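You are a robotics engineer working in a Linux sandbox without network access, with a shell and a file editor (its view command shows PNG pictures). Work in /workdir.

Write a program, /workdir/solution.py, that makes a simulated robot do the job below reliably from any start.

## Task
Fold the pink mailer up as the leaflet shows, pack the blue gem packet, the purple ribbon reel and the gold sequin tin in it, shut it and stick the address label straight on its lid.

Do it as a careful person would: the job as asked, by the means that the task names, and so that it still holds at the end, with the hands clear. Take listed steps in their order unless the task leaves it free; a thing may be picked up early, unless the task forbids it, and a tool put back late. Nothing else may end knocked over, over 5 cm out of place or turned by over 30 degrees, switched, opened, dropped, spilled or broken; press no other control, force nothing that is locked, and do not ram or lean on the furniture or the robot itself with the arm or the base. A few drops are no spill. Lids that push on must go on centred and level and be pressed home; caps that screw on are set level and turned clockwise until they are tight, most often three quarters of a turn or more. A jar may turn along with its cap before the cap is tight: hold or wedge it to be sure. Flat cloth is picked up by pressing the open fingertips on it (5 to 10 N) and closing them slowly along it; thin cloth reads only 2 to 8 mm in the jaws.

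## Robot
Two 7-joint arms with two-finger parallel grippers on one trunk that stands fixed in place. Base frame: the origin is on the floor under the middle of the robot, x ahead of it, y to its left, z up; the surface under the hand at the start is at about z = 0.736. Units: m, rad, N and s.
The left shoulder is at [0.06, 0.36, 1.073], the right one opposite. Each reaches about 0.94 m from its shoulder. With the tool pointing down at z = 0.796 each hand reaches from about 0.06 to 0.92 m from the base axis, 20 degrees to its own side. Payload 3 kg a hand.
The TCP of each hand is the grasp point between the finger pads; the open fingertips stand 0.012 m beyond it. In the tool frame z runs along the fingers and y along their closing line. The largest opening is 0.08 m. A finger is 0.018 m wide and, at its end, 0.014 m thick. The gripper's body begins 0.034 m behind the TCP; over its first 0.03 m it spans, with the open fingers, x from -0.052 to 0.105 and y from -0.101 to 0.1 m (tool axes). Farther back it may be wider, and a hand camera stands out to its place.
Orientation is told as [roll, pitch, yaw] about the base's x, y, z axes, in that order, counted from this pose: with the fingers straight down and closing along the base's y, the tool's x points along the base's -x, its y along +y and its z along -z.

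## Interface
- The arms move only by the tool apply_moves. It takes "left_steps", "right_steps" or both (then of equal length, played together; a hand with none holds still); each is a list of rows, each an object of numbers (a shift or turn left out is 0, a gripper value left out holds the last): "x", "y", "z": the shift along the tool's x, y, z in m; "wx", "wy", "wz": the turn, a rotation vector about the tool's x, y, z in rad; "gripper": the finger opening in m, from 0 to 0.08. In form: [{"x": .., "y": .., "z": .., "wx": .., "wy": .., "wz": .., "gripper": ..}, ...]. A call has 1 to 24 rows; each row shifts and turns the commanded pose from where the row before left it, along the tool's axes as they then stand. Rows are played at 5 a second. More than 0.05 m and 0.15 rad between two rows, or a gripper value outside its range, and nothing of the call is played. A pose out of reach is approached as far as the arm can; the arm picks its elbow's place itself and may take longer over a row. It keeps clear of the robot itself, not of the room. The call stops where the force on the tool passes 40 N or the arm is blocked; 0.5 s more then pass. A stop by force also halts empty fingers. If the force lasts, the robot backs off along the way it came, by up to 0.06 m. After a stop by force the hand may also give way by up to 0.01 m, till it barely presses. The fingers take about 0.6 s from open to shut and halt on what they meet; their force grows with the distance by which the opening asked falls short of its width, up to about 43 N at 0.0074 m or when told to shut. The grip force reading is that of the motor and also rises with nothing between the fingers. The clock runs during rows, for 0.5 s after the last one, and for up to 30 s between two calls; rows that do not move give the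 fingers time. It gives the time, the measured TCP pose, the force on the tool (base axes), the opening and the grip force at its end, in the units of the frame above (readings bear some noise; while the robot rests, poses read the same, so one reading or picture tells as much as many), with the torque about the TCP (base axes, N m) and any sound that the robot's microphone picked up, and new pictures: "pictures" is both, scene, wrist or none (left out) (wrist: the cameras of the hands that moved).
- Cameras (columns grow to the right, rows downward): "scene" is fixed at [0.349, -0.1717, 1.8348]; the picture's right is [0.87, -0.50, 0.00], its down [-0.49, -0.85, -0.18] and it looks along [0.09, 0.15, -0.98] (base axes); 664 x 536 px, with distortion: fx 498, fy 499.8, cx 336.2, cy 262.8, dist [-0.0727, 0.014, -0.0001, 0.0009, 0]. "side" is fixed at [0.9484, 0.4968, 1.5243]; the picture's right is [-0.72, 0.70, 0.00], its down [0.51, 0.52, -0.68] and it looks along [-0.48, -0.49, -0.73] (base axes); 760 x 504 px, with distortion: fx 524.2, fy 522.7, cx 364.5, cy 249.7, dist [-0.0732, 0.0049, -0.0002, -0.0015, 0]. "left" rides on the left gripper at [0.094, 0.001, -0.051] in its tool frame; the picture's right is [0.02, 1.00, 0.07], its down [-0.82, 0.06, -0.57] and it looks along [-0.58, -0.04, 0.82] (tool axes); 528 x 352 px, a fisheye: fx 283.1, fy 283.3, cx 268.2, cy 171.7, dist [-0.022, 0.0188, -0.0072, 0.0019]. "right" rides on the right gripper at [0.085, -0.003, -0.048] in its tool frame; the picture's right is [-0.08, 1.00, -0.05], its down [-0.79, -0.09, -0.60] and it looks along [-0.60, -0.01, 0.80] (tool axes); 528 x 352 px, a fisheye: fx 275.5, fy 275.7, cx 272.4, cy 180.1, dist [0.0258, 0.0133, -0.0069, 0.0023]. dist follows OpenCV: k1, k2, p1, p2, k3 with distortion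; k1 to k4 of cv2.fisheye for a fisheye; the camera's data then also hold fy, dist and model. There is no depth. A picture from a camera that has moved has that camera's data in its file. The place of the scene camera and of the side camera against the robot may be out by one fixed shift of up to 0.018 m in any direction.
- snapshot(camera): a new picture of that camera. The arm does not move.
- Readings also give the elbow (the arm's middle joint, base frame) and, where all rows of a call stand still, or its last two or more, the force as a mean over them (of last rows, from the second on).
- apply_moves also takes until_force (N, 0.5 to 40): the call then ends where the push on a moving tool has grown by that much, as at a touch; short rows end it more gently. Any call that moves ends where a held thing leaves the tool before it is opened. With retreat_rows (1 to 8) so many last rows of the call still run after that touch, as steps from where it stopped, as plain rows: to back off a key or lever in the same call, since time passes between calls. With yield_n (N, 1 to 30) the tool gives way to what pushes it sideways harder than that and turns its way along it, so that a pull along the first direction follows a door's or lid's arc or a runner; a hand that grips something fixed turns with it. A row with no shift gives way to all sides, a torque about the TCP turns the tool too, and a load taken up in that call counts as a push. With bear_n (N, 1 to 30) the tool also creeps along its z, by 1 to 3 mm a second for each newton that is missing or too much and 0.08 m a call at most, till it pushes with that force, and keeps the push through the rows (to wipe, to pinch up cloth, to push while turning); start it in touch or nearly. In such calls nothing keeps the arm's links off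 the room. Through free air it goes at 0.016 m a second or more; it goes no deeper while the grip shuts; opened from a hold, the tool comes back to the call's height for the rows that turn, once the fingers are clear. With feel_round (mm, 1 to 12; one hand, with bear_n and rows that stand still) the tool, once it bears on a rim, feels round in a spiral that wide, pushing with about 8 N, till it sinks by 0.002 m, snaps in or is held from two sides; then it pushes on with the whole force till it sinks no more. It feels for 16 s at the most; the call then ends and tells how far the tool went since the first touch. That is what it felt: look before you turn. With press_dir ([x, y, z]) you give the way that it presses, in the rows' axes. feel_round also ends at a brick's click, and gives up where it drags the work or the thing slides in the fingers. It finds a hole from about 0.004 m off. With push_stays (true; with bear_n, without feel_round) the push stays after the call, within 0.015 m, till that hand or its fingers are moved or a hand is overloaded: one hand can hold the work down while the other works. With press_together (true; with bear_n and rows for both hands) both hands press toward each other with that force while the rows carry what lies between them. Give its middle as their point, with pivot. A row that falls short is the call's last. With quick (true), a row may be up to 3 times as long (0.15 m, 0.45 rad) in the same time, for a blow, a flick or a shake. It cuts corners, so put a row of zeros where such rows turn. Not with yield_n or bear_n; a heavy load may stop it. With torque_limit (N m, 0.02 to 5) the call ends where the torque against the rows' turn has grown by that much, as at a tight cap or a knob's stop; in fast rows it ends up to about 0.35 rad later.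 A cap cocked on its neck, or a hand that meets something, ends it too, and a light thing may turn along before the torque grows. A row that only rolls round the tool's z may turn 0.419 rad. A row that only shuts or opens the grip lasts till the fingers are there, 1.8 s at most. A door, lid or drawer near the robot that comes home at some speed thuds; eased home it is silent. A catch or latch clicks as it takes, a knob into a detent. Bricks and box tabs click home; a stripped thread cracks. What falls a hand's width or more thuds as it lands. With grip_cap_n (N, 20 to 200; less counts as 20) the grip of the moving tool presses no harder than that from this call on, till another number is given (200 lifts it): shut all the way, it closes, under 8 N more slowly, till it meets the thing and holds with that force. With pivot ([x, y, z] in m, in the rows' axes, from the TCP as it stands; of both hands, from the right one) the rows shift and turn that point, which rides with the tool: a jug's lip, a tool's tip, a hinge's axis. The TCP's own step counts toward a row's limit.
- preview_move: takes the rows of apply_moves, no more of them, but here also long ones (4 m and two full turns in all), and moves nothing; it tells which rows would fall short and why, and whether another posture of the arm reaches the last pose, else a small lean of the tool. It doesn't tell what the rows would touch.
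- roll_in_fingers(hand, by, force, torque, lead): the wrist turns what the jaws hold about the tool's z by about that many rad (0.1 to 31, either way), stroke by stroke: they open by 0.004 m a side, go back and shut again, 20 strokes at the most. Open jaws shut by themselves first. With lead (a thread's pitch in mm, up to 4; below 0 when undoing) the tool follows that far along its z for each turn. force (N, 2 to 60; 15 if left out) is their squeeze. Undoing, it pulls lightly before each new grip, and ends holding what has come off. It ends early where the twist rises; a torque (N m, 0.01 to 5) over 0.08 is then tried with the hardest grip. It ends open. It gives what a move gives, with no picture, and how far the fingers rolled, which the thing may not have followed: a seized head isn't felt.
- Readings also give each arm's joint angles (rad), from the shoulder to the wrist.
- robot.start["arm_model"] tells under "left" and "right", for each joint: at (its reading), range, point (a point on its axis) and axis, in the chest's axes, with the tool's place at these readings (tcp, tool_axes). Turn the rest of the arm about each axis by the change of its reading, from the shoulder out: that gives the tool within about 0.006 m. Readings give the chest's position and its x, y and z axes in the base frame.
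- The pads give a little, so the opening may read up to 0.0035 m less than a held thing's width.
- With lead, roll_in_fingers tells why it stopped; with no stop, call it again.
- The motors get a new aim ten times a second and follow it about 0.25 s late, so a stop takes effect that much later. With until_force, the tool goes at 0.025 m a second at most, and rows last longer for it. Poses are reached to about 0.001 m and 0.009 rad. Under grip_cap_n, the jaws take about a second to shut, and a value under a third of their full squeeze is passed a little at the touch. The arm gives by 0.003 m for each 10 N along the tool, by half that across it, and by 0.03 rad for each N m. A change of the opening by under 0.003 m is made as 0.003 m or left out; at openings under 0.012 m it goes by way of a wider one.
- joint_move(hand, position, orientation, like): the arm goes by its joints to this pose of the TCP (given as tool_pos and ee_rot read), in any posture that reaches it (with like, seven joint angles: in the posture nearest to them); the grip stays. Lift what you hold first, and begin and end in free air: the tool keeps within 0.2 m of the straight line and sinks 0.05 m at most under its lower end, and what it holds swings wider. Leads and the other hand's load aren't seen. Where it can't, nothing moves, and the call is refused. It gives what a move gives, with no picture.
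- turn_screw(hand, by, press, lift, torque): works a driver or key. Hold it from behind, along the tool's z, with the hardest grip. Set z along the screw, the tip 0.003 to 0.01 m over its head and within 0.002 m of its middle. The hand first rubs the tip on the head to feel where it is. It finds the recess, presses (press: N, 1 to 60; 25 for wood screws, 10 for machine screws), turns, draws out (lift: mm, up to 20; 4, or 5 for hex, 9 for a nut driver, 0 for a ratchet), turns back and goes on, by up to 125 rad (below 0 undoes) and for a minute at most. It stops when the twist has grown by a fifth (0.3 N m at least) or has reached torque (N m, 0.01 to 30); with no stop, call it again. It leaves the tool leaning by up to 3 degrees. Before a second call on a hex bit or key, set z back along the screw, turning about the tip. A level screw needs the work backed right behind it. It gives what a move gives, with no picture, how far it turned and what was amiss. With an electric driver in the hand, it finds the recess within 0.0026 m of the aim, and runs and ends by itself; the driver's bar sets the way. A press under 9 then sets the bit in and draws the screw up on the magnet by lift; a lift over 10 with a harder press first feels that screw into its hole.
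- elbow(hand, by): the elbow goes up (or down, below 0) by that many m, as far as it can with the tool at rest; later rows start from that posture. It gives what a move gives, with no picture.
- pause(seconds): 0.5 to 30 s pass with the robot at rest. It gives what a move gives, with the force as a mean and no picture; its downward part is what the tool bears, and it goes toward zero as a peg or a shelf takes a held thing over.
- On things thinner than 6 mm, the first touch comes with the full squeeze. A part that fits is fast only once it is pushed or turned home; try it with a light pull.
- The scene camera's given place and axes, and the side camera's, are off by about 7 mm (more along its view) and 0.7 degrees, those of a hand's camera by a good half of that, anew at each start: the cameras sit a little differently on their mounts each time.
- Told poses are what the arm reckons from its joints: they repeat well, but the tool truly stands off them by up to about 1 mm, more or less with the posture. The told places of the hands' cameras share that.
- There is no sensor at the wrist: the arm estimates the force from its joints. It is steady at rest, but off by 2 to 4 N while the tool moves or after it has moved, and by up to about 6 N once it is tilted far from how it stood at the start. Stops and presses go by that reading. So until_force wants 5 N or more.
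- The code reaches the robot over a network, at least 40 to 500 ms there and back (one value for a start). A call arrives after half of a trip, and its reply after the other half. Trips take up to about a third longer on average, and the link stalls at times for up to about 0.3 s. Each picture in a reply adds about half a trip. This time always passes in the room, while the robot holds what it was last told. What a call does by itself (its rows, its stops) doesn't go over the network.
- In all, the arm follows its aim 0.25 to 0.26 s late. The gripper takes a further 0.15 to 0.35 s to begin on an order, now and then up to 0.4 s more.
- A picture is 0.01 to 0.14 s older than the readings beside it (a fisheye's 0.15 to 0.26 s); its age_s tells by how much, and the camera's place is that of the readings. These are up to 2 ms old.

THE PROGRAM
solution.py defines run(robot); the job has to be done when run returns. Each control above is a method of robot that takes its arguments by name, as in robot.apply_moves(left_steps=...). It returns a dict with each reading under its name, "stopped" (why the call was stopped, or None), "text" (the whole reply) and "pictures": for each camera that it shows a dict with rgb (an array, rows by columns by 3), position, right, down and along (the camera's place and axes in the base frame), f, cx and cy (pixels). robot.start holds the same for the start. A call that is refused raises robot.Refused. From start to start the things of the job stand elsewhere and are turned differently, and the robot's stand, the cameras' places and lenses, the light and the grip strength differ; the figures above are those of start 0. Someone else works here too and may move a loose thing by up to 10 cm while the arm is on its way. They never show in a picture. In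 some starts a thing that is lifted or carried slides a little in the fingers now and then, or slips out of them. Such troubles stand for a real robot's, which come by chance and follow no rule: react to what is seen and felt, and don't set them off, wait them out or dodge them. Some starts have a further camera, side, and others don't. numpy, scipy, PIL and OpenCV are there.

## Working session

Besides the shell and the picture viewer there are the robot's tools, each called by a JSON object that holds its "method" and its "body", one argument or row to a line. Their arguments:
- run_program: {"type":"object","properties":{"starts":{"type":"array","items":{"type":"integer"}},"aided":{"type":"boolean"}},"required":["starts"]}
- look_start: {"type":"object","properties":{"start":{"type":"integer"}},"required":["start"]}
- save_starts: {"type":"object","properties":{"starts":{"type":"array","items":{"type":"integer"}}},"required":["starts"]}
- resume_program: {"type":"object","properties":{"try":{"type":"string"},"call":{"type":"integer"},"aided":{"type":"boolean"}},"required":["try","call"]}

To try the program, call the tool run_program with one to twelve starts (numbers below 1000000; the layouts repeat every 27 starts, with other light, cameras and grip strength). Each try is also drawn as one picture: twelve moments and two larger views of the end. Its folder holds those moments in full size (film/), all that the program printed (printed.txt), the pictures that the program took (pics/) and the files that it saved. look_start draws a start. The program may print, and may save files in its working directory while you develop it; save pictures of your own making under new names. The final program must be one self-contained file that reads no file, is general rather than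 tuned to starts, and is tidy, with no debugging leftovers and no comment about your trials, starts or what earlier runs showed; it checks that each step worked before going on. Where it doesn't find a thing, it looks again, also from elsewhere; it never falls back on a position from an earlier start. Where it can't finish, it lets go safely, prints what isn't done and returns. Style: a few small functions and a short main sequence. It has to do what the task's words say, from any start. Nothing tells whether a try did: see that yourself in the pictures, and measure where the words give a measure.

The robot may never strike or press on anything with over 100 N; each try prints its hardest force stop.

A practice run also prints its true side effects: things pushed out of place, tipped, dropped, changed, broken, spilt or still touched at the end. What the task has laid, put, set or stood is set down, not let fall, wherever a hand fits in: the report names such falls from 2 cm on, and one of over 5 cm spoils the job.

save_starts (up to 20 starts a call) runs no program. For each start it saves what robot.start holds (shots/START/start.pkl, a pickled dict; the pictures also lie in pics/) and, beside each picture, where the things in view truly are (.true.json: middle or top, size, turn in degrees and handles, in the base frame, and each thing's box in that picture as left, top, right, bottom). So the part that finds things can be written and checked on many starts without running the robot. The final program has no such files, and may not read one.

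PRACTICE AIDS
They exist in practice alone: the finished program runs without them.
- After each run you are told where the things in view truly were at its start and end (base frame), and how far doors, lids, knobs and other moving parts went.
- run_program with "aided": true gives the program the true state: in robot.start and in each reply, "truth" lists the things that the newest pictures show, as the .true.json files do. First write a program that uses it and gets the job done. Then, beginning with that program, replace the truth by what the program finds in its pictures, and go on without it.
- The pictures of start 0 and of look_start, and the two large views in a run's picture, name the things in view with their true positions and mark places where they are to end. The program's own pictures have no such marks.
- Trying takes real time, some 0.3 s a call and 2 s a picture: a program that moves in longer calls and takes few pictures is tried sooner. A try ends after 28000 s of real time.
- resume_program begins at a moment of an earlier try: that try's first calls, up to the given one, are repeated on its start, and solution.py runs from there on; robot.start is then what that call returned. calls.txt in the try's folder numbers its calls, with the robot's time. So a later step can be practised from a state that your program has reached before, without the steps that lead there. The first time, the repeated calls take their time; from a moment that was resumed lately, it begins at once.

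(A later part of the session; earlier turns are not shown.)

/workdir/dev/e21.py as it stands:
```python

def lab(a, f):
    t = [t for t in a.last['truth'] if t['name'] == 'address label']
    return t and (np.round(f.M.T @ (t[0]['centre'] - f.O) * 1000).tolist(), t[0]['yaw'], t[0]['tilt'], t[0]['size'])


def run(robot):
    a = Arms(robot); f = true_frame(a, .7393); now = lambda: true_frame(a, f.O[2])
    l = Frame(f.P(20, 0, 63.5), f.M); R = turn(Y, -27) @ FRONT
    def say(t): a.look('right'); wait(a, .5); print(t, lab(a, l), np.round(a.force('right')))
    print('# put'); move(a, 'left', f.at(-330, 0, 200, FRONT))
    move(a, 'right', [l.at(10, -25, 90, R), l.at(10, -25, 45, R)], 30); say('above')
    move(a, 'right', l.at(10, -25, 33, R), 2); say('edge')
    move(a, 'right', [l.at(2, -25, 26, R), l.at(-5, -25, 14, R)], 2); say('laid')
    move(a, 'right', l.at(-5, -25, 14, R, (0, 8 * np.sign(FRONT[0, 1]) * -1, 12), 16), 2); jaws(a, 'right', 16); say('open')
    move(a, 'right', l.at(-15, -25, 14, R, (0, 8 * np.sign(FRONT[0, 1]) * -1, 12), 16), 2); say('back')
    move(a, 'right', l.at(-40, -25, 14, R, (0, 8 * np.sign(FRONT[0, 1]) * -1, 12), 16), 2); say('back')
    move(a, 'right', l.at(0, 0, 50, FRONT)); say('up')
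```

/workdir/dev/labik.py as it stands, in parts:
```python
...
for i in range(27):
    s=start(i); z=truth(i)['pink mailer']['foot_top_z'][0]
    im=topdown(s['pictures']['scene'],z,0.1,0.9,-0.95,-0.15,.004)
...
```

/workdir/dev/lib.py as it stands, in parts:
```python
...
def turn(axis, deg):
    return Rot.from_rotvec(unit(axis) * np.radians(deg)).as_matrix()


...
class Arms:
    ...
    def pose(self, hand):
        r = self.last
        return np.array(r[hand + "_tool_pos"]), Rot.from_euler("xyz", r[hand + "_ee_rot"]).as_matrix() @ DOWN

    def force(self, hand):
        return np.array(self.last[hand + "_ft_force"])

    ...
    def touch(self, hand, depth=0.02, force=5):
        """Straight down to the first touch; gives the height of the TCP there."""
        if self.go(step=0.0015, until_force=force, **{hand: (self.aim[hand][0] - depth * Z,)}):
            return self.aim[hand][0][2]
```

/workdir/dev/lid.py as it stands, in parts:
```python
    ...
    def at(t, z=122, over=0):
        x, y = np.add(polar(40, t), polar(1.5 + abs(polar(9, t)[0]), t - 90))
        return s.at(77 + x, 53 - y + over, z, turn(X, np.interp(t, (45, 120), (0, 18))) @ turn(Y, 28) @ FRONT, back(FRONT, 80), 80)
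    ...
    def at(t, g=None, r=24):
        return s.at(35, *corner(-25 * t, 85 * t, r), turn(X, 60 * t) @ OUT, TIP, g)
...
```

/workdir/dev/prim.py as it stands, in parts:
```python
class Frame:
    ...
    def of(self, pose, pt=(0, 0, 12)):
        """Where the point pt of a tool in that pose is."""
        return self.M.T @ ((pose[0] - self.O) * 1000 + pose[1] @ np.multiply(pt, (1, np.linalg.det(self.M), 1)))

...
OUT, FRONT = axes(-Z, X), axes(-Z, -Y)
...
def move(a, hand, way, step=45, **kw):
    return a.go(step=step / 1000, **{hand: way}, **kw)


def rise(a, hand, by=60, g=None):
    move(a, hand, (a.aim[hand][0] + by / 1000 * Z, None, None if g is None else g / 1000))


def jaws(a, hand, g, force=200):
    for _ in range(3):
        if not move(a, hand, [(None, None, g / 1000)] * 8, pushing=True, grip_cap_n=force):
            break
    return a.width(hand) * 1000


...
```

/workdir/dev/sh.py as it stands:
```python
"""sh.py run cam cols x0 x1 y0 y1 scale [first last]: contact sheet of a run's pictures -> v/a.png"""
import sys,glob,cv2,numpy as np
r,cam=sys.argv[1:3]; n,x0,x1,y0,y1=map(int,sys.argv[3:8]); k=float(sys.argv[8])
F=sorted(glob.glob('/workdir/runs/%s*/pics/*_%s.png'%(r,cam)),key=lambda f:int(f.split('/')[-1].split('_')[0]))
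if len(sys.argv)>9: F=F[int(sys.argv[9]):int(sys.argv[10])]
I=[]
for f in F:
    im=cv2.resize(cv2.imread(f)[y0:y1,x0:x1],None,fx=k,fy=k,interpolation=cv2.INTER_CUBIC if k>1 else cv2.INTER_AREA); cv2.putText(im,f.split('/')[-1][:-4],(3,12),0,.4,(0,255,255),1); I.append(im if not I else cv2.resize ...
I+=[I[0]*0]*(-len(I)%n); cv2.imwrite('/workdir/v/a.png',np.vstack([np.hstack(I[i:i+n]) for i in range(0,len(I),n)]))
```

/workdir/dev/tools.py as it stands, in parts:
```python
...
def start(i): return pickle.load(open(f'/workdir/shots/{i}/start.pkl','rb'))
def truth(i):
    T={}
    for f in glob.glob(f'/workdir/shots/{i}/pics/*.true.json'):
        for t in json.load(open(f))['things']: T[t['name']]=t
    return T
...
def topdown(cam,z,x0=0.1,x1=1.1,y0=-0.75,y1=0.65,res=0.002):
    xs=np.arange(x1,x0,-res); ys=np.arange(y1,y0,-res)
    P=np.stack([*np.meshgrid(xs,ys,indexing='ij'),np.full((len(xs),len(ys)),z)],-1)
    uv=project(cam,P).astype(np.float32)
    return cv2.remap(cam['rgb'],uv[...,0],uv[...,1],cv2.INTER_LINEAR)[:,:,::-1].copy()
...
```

View /workdir/v/a.png

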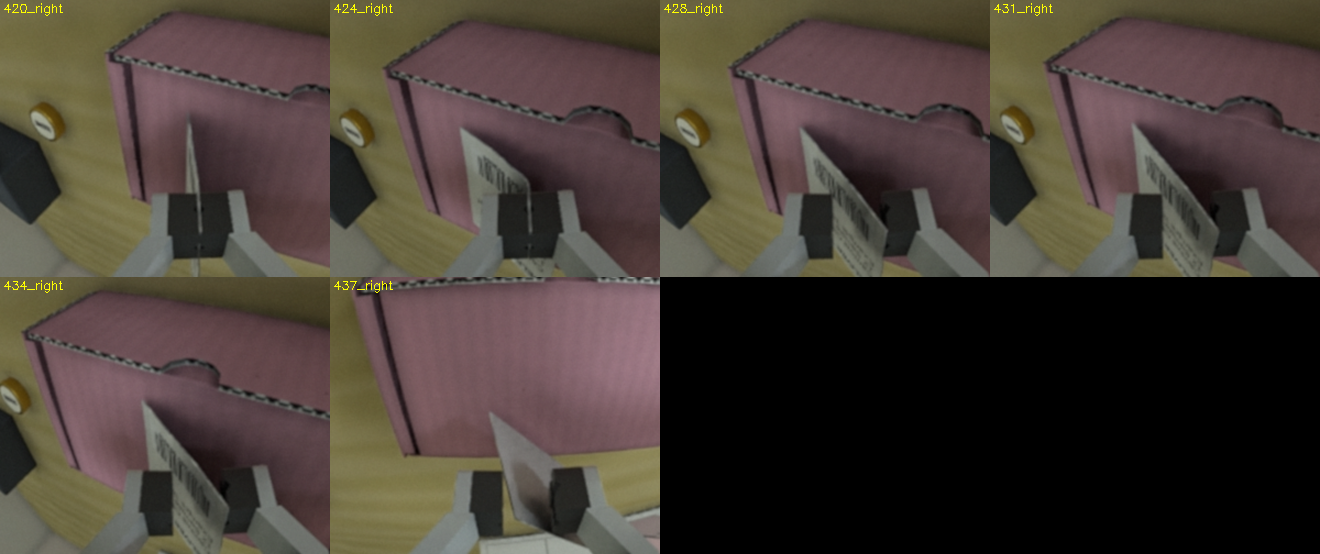

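```bash
cd /workdir; python3 - <<'E'
s=open('dev/e21.py').read()
s=s[:s.index("    move(a, 'right', [l.at(10, -25, 90")]+'''    move(a, 'right', [l.at(10, -25, 90, R), l.at(10, -25, 45, R)], 30)
    move(a, 'right', [l.at(10, -25, 33, R), l.at(1, -25, 26, R), l.at(-8, -25, 14, R)], 2); say('laid')
    move(a, 'right', [l.at(-8, -25, 14, R, (0, g / 2, 12), g) for g in (4, 8, 12, 16, 20, 24, 24, 24)]); say('open')
    S = turn(Y, 5) @ FRONT
    move(a, 'right', l.at(3, -25, 7, S, (0, -12, 12)), 2); say('low')
    a.touch('right'); z = l.of(a.pose('right'), (0, -12, 12))[2]; say('touch %.1f' % z)
    move(a, 'right', l.at(3, -25, z - 2, S, (0, -12, 12)), 1, pushing=True); say('press')
    for g0 in (24, 42):
        move(a, 'right', [l.at(3, -25, z - 2, S, (0, -g / 2, 12), g) for g in range(g0 + 3, g0 + 19, 3)], pushing=True); say('wide')
    rise(a, 'right', 20); say('up')
    jaws(a, 'right', 0)
    for y in (-25, -8, 8, 25):
        for x in (13, -13):
            move(a, 'right', [l.at(x, y, z + 6, FRONT)] * 2 + [l.at(x, y, z + h, FRONT) for h in (2, 0, -2, -3.5)], 20, pushing=True); print(lab(a, l), np.round(a.force('right')))
            rise(a, 'right', 10)
    rise(a, 'right', 50, 80); say('done')
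'''
open('dev/e21.py','w').write(s)
E
dev/mk prim.py fold.py lid.py dbg.py e21.py
```

```text
(no output)
```

{"method": "resume_program", "body": {
  "try": "061_start15",
  "call": 352,
  "aided": true
}}

```text
start 15: the program ran to its end; ended at 990 s after 46 calls; force stops 0; side effects: none; picture: runs/063_start15/film.png
truly, at the start (base frame, m): pink mailer middle [0.526, -0.018, 0.74], turned -92.0 degrees; blue gem packet middle [0.582, 0.26, 0.748], turned -102.0 degrees; pink mailer inside top [0.53, -0.018, 0.742], turned -92.0 degrees; purple ribbon reel middle [0.324, 0.202, 0.747], turned 98.0 degrees; gold sequin tin middle [0.605, -0.264, 0.746], turned -97.0 degrees; address label middle [0.654, -0.375, 0.814], turned -94.0 degrees; label feeder middle [0.702, -0.379, 0.776], turned -94.0 degrees; pink mailer left inner wall middle [0.532, 0.168, 0.74], turned to -0.0 degrees (shut 90.0, open 0.0); pink mailer left wall top middle [0.531, 0.135, 0.74], turned to -0.0 degrees (shut 90.0, open 0.0); pink mailer left outer wall middle [0.53, 0.101, 0.74], turned to -0.0 degrees (shut 90.0, open 0.0); pink mailer right inner wall middle [0.521, -0.204, 0.74], turned to -0.0 degrees (shut 90.0, open 0.0); pink mailer left back ear middle [0.61, 0.087, 0.74], turned to 0.0 degrees (shut 90.0, open 0.0); pink mailer left front ear middle [0.449, 0.092, 0.74], turned to -0.0 degrees (shut 90.0, open 0.0); pink mailer right wall top middle [0.522, -0.171, 0.74], turned to -0.0 degrees (shut 90.0, open 0.0); pink mailer right back ear middle [0.604, -0.128, 0.74], turned to 0.0 degrees (shut 90.0, open 0.0); pink mailer right outer wall middle [0.523, -0.137, 0.74], turned to -0.0 degrees (shut 90.0, open 0.0)
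truly, at the end (base frame, m): blue gem packet middle [0.582, 0.267, 0.748], turned -101.0 degrees; purple ribbon reel middle [0.324, 0.202, 0.747], turned 98.0 degrees; gold sequin tin middle [0.605, -0.264, 0.746], turned -97.0 degrees; address label middle [0.545, -0.025, 0.801], turned -95.0 degrees; pink mailer lid middle [0.546, -0.015, 0.799], turned to 91.5 degrees (shut 90.0, open 0.0); pink mailer back wall middle [0.596, -0.021, 0.771], turned to 91.1 degrees (shut 90.0, open 0.0); pink mailer right wall top middle [0.537, -0.1, 0.801], turned to 92.7 degrees (shut 90.0, open 0.0); pink mailer left wall top middle [0.555, 0.069, 0.801], turned to 91.3 degrees (shut 90.0, open 0.0); pink mailer right lid wing middle [0.539, -0.092, 0.777], turned to 90.5 degrees (shut 90.0, open 0.0); pink mailer tuck flap middle [0.497, -0.01, 0.77], turned to 88.1 degrees (shut 90.0, open 0.0); pink mailer front wall middle [0.494, -0.01, 0.771], turned to 89.3 degrees (shut 90.0, open 0.0); pink mailer right inner wall middle [0.537, -0.096, 0.771], turned to 86.6 degrees (shut 90.0, open 0.0); pink mailer left lid wing middle [0.555, 0.061, 0.777], turned to 90.9 degrees (shut 90.0, open 0.0); pink mailer right outer wall middle [0.536, -0.103, 0.771], turned to 89.6 degrees (shut 90.0, open 0.0); pink mailer left inner wall middle [0.554, 0.065, 0.772], turned to 88.0 degrees (shut 90.0, open 0.0); pink mailer right front ear middle [0.508, -0.097, 0.77], turned to 89.4 degrees (shut 90.0, open 0.0)
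truly, parts that move: pink mailer left inner wall turns from 90 (shut) to 0 (open) degrees: -0 at the start, -0 to 88 on the way, 88 at the end; pink mailer left wall top turns from 90 (shut) to 0 (open) degrees: -0 at the start, -0 to 91.4 on the way, 91.3 at the end; pink mailer left outer wall turns from 90 (shut) to 0 (open) degrees: -0 at the start, -0 to 89.6 on the way, 89.6 at the end; pink mailer right inner wall turns from 90 (shut) to 0 (open) degrees: -0 at the start, -0 to 86.6 on the way, 86.6 at the end; pink mailer left back ear turns from 90 (shut) to 0 (open) degrees: 0 at the start, 0 to 0 on the way, 0 at the end; pink mailer left front ear turns from 90 (shut) to 0 (open) degrees: -0 at the start, -0 to -0 on the way, -0 at the end; pink mailer right wall top turns from 90 (shut) to 0 (open) degrees: -0 at the start, -0 to 92.8 on the way, 92.7 at the end; pink mailer right back ear turns from 90 (shut) to 0 (open) degrees: 0 at the start, 0 to 0 on the way, 0 at the end
# put
laid ([5.0, 1.0, 14.0], -96.0, 26, [0.056, 0.07, 0.0]) [-2.  0. -1.]
open ([4.0, 1.0, 14.0], -95.0, 25, [0.056, 0.07, 0.0]) [-2.  2.  1.]
low ([-9.0, 0.0, 12.0], -95.0, 21, [0.056, 0.07, 0.0]) [-1.  1. -1.]
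touch -0.1 ([-9.0, 0.0, 7.0], -95.0, 2, [0.056, 0.07, 0.0]) [-1. -1.  2.]
press ([-9.0, 0.0, 6.0], -95.0, 2, [0.056, 0.07, 0.0]) [-2. -0.  2.]
wide ([-10.0, 0.0, -2.0], -96.0, 3, [0.056, 0.07, 0.0]) [-2. -0.  2.]
wide ([-9.0, 0.0, -2.0], -95.0, 3, [0.056, 0.07, 0.0]) [-3. -1.  4.]
up ([-9.0, 0.0, -2.0], -95.0, 3, [0.056, 0.07, 0.0]) [-3. -1. -2.]
([-9.0, 0.0, -2.0], -95.0, 3, [0.056, 0.07, 0.0]) [-1.  0.  2.]
([-9.0, -1.0, -2.0], -95.0, 3, [0.056, 0.07, 0.0]) [0. 1. 4.]
([-9.0, -1.0, -2.0], -95.0, 3, [0.056, 0.07, 0.0]) [-1. -1.  7.]
([-9.0, -1.0, -2.0], -95.0, 3, [0.056, 0.07, 0.0]) [-4.  0.  6.]
([-9.0, 0.0, -2.0], -95.0, 3, [0.056, 0.07, 0.0]) [-3. -0.  6.]
([-9.0, 0.0, -2.0], -95.0, 3, [0.056, 0.07, 0.0]) [-4. -2.  6.]
([-9.0, 0.0, -2.0], -95.0, 3, [0.056, 0.07, 0.0]) [-3. -0.  6.]
([-9.0, 0.0, -2.0], -95.0, 2, [0.056, 0.07, 0.0]) [-2. -0.  8.]
done ([-9.0, 0.0, -2.0], -95.0, 3, [0.056, 0.07, 0.0]) [-0.  1.  0.]
```

```bash
cd /workdir; python3 dev/sh.py 063 right 5 140 420 130 352 1.0
```

```text
(no output)
```

View /workdir/v/a.png

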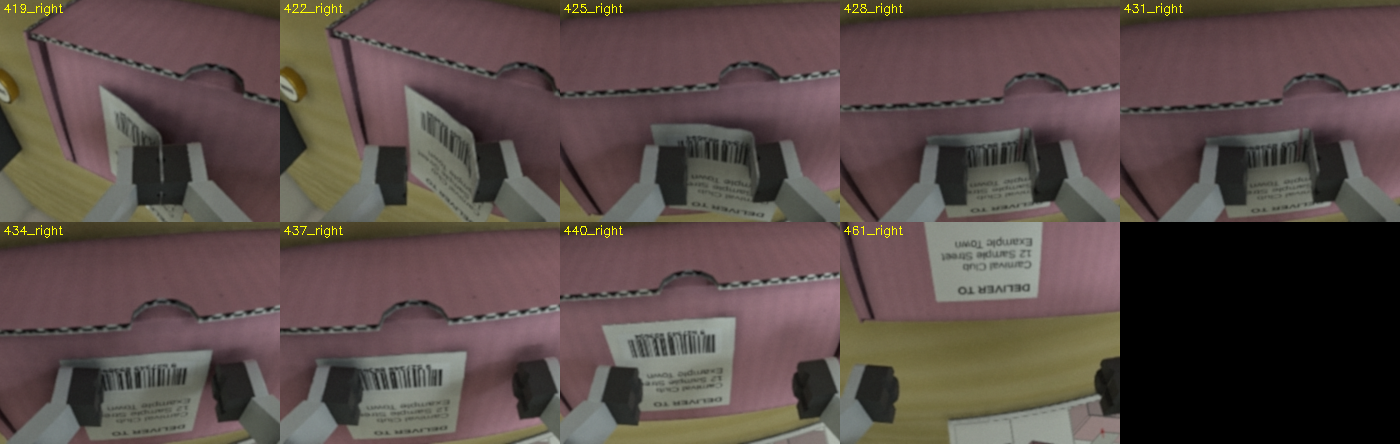

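```bash
cd /workdir
for r in runs/04[5-9]* runs/05[0-7]*; do echo $r $(stat -c %Y $r/solution.py) $(( $(stat -c %Y $r/film.png) - $(stat -c %Y $r/solution.py) )) $(tail -1 $r/calls.txt); done
python3 - <<'E'
import sys; sys.path.insert(0,'dev')
from tools import *
ims=[]
for i in range(27):
    s=start(i); T=truth(i); z=T['pink mailer']['foot_top_z'][0]; r=.005
    im=topdown(s['pictures']['scene'],z,0.1,1.1,-0.7,0.7,r)[:200,:280].copy()
    px=lambda p:(int((.7-p[1])/r),int((1.1-p[0])/r))
    for k,c in(('blue gem packet',(255,100,0)),('purple ribbon reel',(255,0,255)),('gold sequin tin',(0,255,255)),('label feeder',(0,0,255))):
        if k in T: cv2.circle(im,px(T[k]['centre']),int(T[k]['size'][0]/2/r)+2,c,1)
    for x in(.3,.5,.7,.9): im[int((1.1-x)/r),::5]=(255,255,0)
    im[::5,140]=(255,255,0)
    cv2.putText(im,str(i),(3,15),0,.5,(0,255,255),1); ims.append(im)
cv2.imwrite('v/a.png',np.vstack([np.hstack((ims+[ims[0]*0]*3)[k*6:k*6+6]) for k in range(5)]))
E
```

```text
runs/045_start15 1799081966 -1799081966 157 454.4 s snapshot
runs/046_start15 1799082750 -1799082750 166 475.3 s apply_moves
runs/047_start15 1799083299 -1799083299 176 495.9 s snapshot
runs/048_start15 1799083466 -1799083466 165 479.2 s apply_moves
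runs/049_start15 1799083616 -1799083616 64 150.0 s snapshot
runs/050_start15 1799084039 -1799084039 201 549.0 s apply_moves
runs/051_start15 1799084336 -1799084336 200 532.0 s apply_moves
runs/052_start15 1799084688 -1799084688 224 578.4 s apply_moves
runs/053_start15 1799084926 -1799084926 274 700.1 s pause
runs/054_start15 1799085265 -1799085265 275 704.6 s apply_moves
runs/055_start15 1799085581 -1799085581 264 694.5 s apply_moves
runs/056_start15 1799085845 -1799085845 270 712.3 s apply_moves
runs/057_start15 1799086266 -1799086266 325 890.4 s snapshot
```

View /workdir/v/a.png

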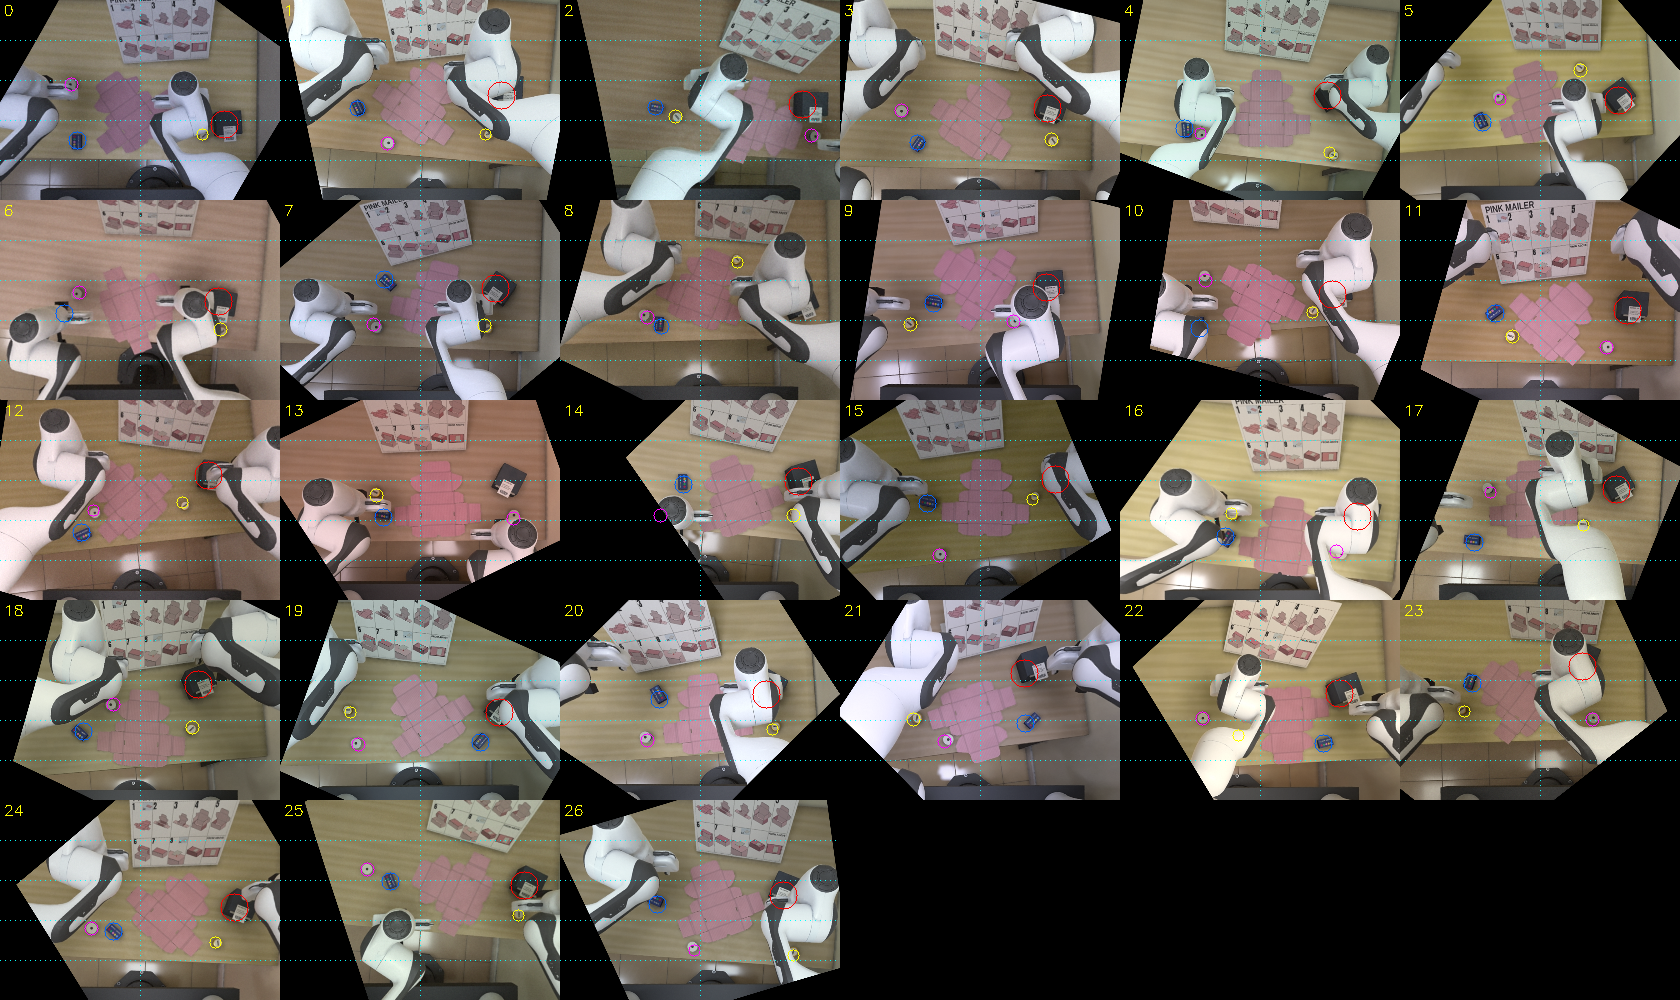

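```bash
cd /workdir; for r in 051 056; do sed -n '/^def run/,$p' runs/${r}_start15/solution.py; cat runs/${r}_start15/printed.txt; done; sed -n '/^def run/,$p' runs/053_start15/solution.py; cat runs/050_start15/printed.txt | tail -8; grep -n -i -B2 -A8 "drag" dev/e[1-9].py | head -40
```

```text
def run(robot):
    a = Arms(robot); s = f = true_frame(a, .7393); hand = 'right'
    show = angs(a, 'Ro', 'Rt', 'Ri')
    def ax():
        T = {t['name'].split(' ', 3)[-1]: t['axis'][0] * np.sign(t['axis'][2]) for t in a.last['truth'] if t['name'].endswith('ear')}
        return 'F%.0f B%.0f' % (90 + 57 * T.get('front ear', 9), 90 - 57 * T.get('back ear', 9))
    def say(t): print(t, np.round(s.of(a.pose(hand)), 1), show(), ax(), np.round(s.M.T @ a.force(hand)), a.width(hand))
    def press():
        move(a, hand, s.at(85, -12, 26, FRONT), 10)
        jaws(a, hand, 0, 20); jaws(a, hand, 10)
        for k in range(9):
            move(a, hand, (a.aim[hand][0] - 0.002 * Z,), 0.5, pushing=True)
            if a.force(hand)[2] > 6: say('down')
            if a.force(hand)[2] > 20: break
        jaws(a, hand, 0, 30); say('squeeze')
        jaws(a, hand, 40); say('open')
    jaws(a, hand, 50); rise(a, hand, 70)
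    move(a, hand, [s.at(60, -85, 90, FRONT, g=0), s.at(60, -85, 52, FRONT)], 20)
    move(a, hand, s.at(60, -63, 52, FRONT), 2, pushing=True); say('push')
    move(a, hand, [s.at(60, -85, 52, FRONT), s.at(60, -85, 90, FRONT)], 20)
    move(a, hand, [s.at(85, -12, 90, FRONT, g=60), s.at(85, -12, 40, FRONT), s.at(85, -12, 26, FRONT)], 10); say('over')
    for k in range(14):
        move(a, 'left', (a.aim['left'][0] + .001 * Z,), 0.5, pushing=True)
        if int(ax().split('B')[1]) < 90: break
    say('lift'); print(k, a.force('left'))
    press()
    move(a, hand, [s.at(85, -12, 90, FRONT, g=60), s.at(78, -12, 90, FRONT, g=0), s.at(78, -12, 72, FRONT)], 5); say('tip')
    a.touch(hand); say('touch')
    for k in range(9):
        move(a, hand, (a.aim[hand][0] - 0.002 * Z,), 0.5, pushing=True); say('down')
        if a.force(hand)[2] > 28: break
    p = a.aim[hand][0]
    for k in (-3, 3, 5, 0):
        move(a, hand, (p + k * 0.001 * s.M @ X,), 1, pushing=True); say('x%d' % k)
    rise(a, hand, 30); say('up')
push [ 59.5 -62.4  52.3] 89/52/95 F90 B92 [-1. -2. -0.] 0.0
over [ 85.3 -11.8  25.8] 88/50/99 F90 B92 [ 2. -0.  2.] 0.0602
lift [ 85.  -11.5  26. ] 87/49/99 F90 B91 [ 2. -0.  2.] 0.0602
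13 [-1.6  1.7  0.9]
down [ 85.  -10.8  20.8] 90/61/118 F90 B85 [ 0. -2.  8.] 0.0091
down [ 85.  -10.6  20.6] 90/62/117 F90 B84 [ 2. -1. 13.] 0.0092
down [ 84.9 -10.6  20.4] 90/65/115 F90 B84 [ 2. -2. 15.] 0.0094
down [ 85.1 -10.4  19.8] 90/71/109 F90 B84 [ 2. -4. 20.] 0.0097
  ! t=500 heard: click
down [ 85.  -10.2  18.6] 90/81/99 F90 B84 [ 5. -2. 21.] 0.01
squeeze [ 84.4 -10.2  18.7] 90/82/99 F90 B87 [ 3. -2. 19.] 0.0094
open [ 84.1 -10.3  18.9] 90/80/99 F90 B87 [ 2. -0.  2.] 0.0404
tip [ 78.4 -11.1  72. ] 90/80/99 F90 B87 [-2. -2. -1.] 0.0
touch [ 78.1 -11.7  64.9] 90/80/99 F90 B87 [ 1. -1.  4.] 0.0
down [ 77.7 -11.5  64.5] 90/80/99 F90 B87 [ 1. -2.  6.] 0.0
down [ 77.2 -11.8  63.7] 90/80/99 F90 B87 [-0. -4.  9.] 0.0
down [ 77.  -11.7  63.2] 90/83/98 F90 B87 [ 0. -5. 13.] 0.0
down [ 77.1 -11.7  63.7] 90/85/95 F90 B87 [-1. -4. 16.] 0.0
down [ 77.  -11.7  63.2] 90/89/91 F90 B87 [ 0. -5. 21.] 0.0
down [ 76.7 -11.4  62.8] 90/94/86 F90 B87 [ 1. -6. 24.] 0.0
down [ 76.7 -11.4  62.6] 90/94/86 F90 B87 [ 2. -8. 29.] 0.0
x-3 [ 76.3 -11.1  62.6] 90/94/86 F90 B87 [ 9. -8. 31.] 0.0
x3 [ 77.2 -11.1  62.3] 90/95/86 F90 B87 [-3. -6. 28.] 0.0
x5 [ 78.3 -10.9  62.4] 90/95/85 F90 B87 [-6. -8. 28.] 0.0
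x0 [ 76.6 -11.   62.5] 90/94/86 F90 B87 [-0. -8. 29.] 0.0
up [ 78.7 -11.6  80.5] 90/93/86 F90 B87 [-2. -1. -0.] 0.0
def run(robot):
    a = Arms(robot); f = true_frame(a, .7393); now = lambda: true_frame(a, f.O[2])
    rise(a, 'right', 60); aside(a, f, 'right')
    lock(a, 'left', now().side('left')); print(tr(a.last))
    assert ang(a.last, 'Lt') > 70
    print('# anchor2'); anchor(a, 'left', now()); a.look('left'); wait(a, .5); print(tr(a.last)); a.look('side')
9.8 [ 85.4 -14.2  26.7] 90/57/122/90/88 [ 1. -0. -1.] 0.0088 30.3
bear [ 84.5 -12.8  25.9] 90/60/119/90/88 [ 0. -6. 22.] 0.0089 30.5
bear [ 85.  -12.3  25.7] 90/61/118/90/88 [-2. -5. 24.] 0.0089 30.6
9.8 [ 85.2 -11.6  22.9] 90/55/122/90/88 [ 0. -1.  1.] 0.0106 3.6
  ! t=691 stopped in row 2 (left hand): the held thing left the tool; the commanded pose is now the measured one
bear [ 87.5 -10.7  19.1] 90/73/107/90/88 [ 1. -4. 22.] 0.0092 36.9
bear [ 89. -10.  19.] 90/75/105/90/88 [-2. -4. 27.] 0.0094 37.3
9.8 [ 89.  -10.1  19.3] 90/73/106/90/88 [ 1. -2.  5.] 0.0106 0.7
  ! t=705 heard: click
bear [90.9 -9.6 17.1] 90/92/88/90/89 [-3. -1. 21.] 0.0108 1.2
bear [91.7 -9.3 16.9] 90/93/88/90/89 [-5. -2. 25.] 0.011 2.7
def run(robot):
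    a = Arms(robot); f = true_frame(a, .7393); now = lambda: true_frame(a, f.O[2])
    print('# side'); side_wall(a, 'left', now().side('left'), -22); print(tr(a.last))
    print('# roll'); roll_in(a, 'left', now().side('left')); lock(a, 'left', now().side('left')); print(tr(a.last))
    rise(a, 'right', 60); aside(a, f, *HANDS); a.look('side')
    print('# anchor2'); anchor(a, 'left', now()); a.look('left'); wait(a, .5); print(tr(a.last))
down [ 85.  -11.8  20.8] 90/60/118 F90 B91 [ 1. -5.  7.] 0.0102
down [ 85.1 -11.8  20.4] 90/65/113 F90 B91 [ 2. -6. 12.] 0.0106
down [ 85.1 -11.6  20.1] 90/68/110 F90 B91 [ 2. -7. 14.] 0.0107
  ! t=539 stopped in row 4 (right hand): the held thing left the tool; the commanded pose is now the measured one
down [ 85.3 -10.6  19.9] 90/70/109 F90 B91 [-1. -6.  8.] 0.0106
down [ 85.3 -10.5  19.9] 90/70/110 F90 B91 [-0. -5. 13.] 0.0096
squeeze [ 85.7 -10.5  19.7] 90/71/110 F90 B91 [ 0. -4. 12.] 0.0092
open [ 85.5 -10.3  20.9] 90/60/101 F90 B91 [-2. -1.  4.] 0.0402
```

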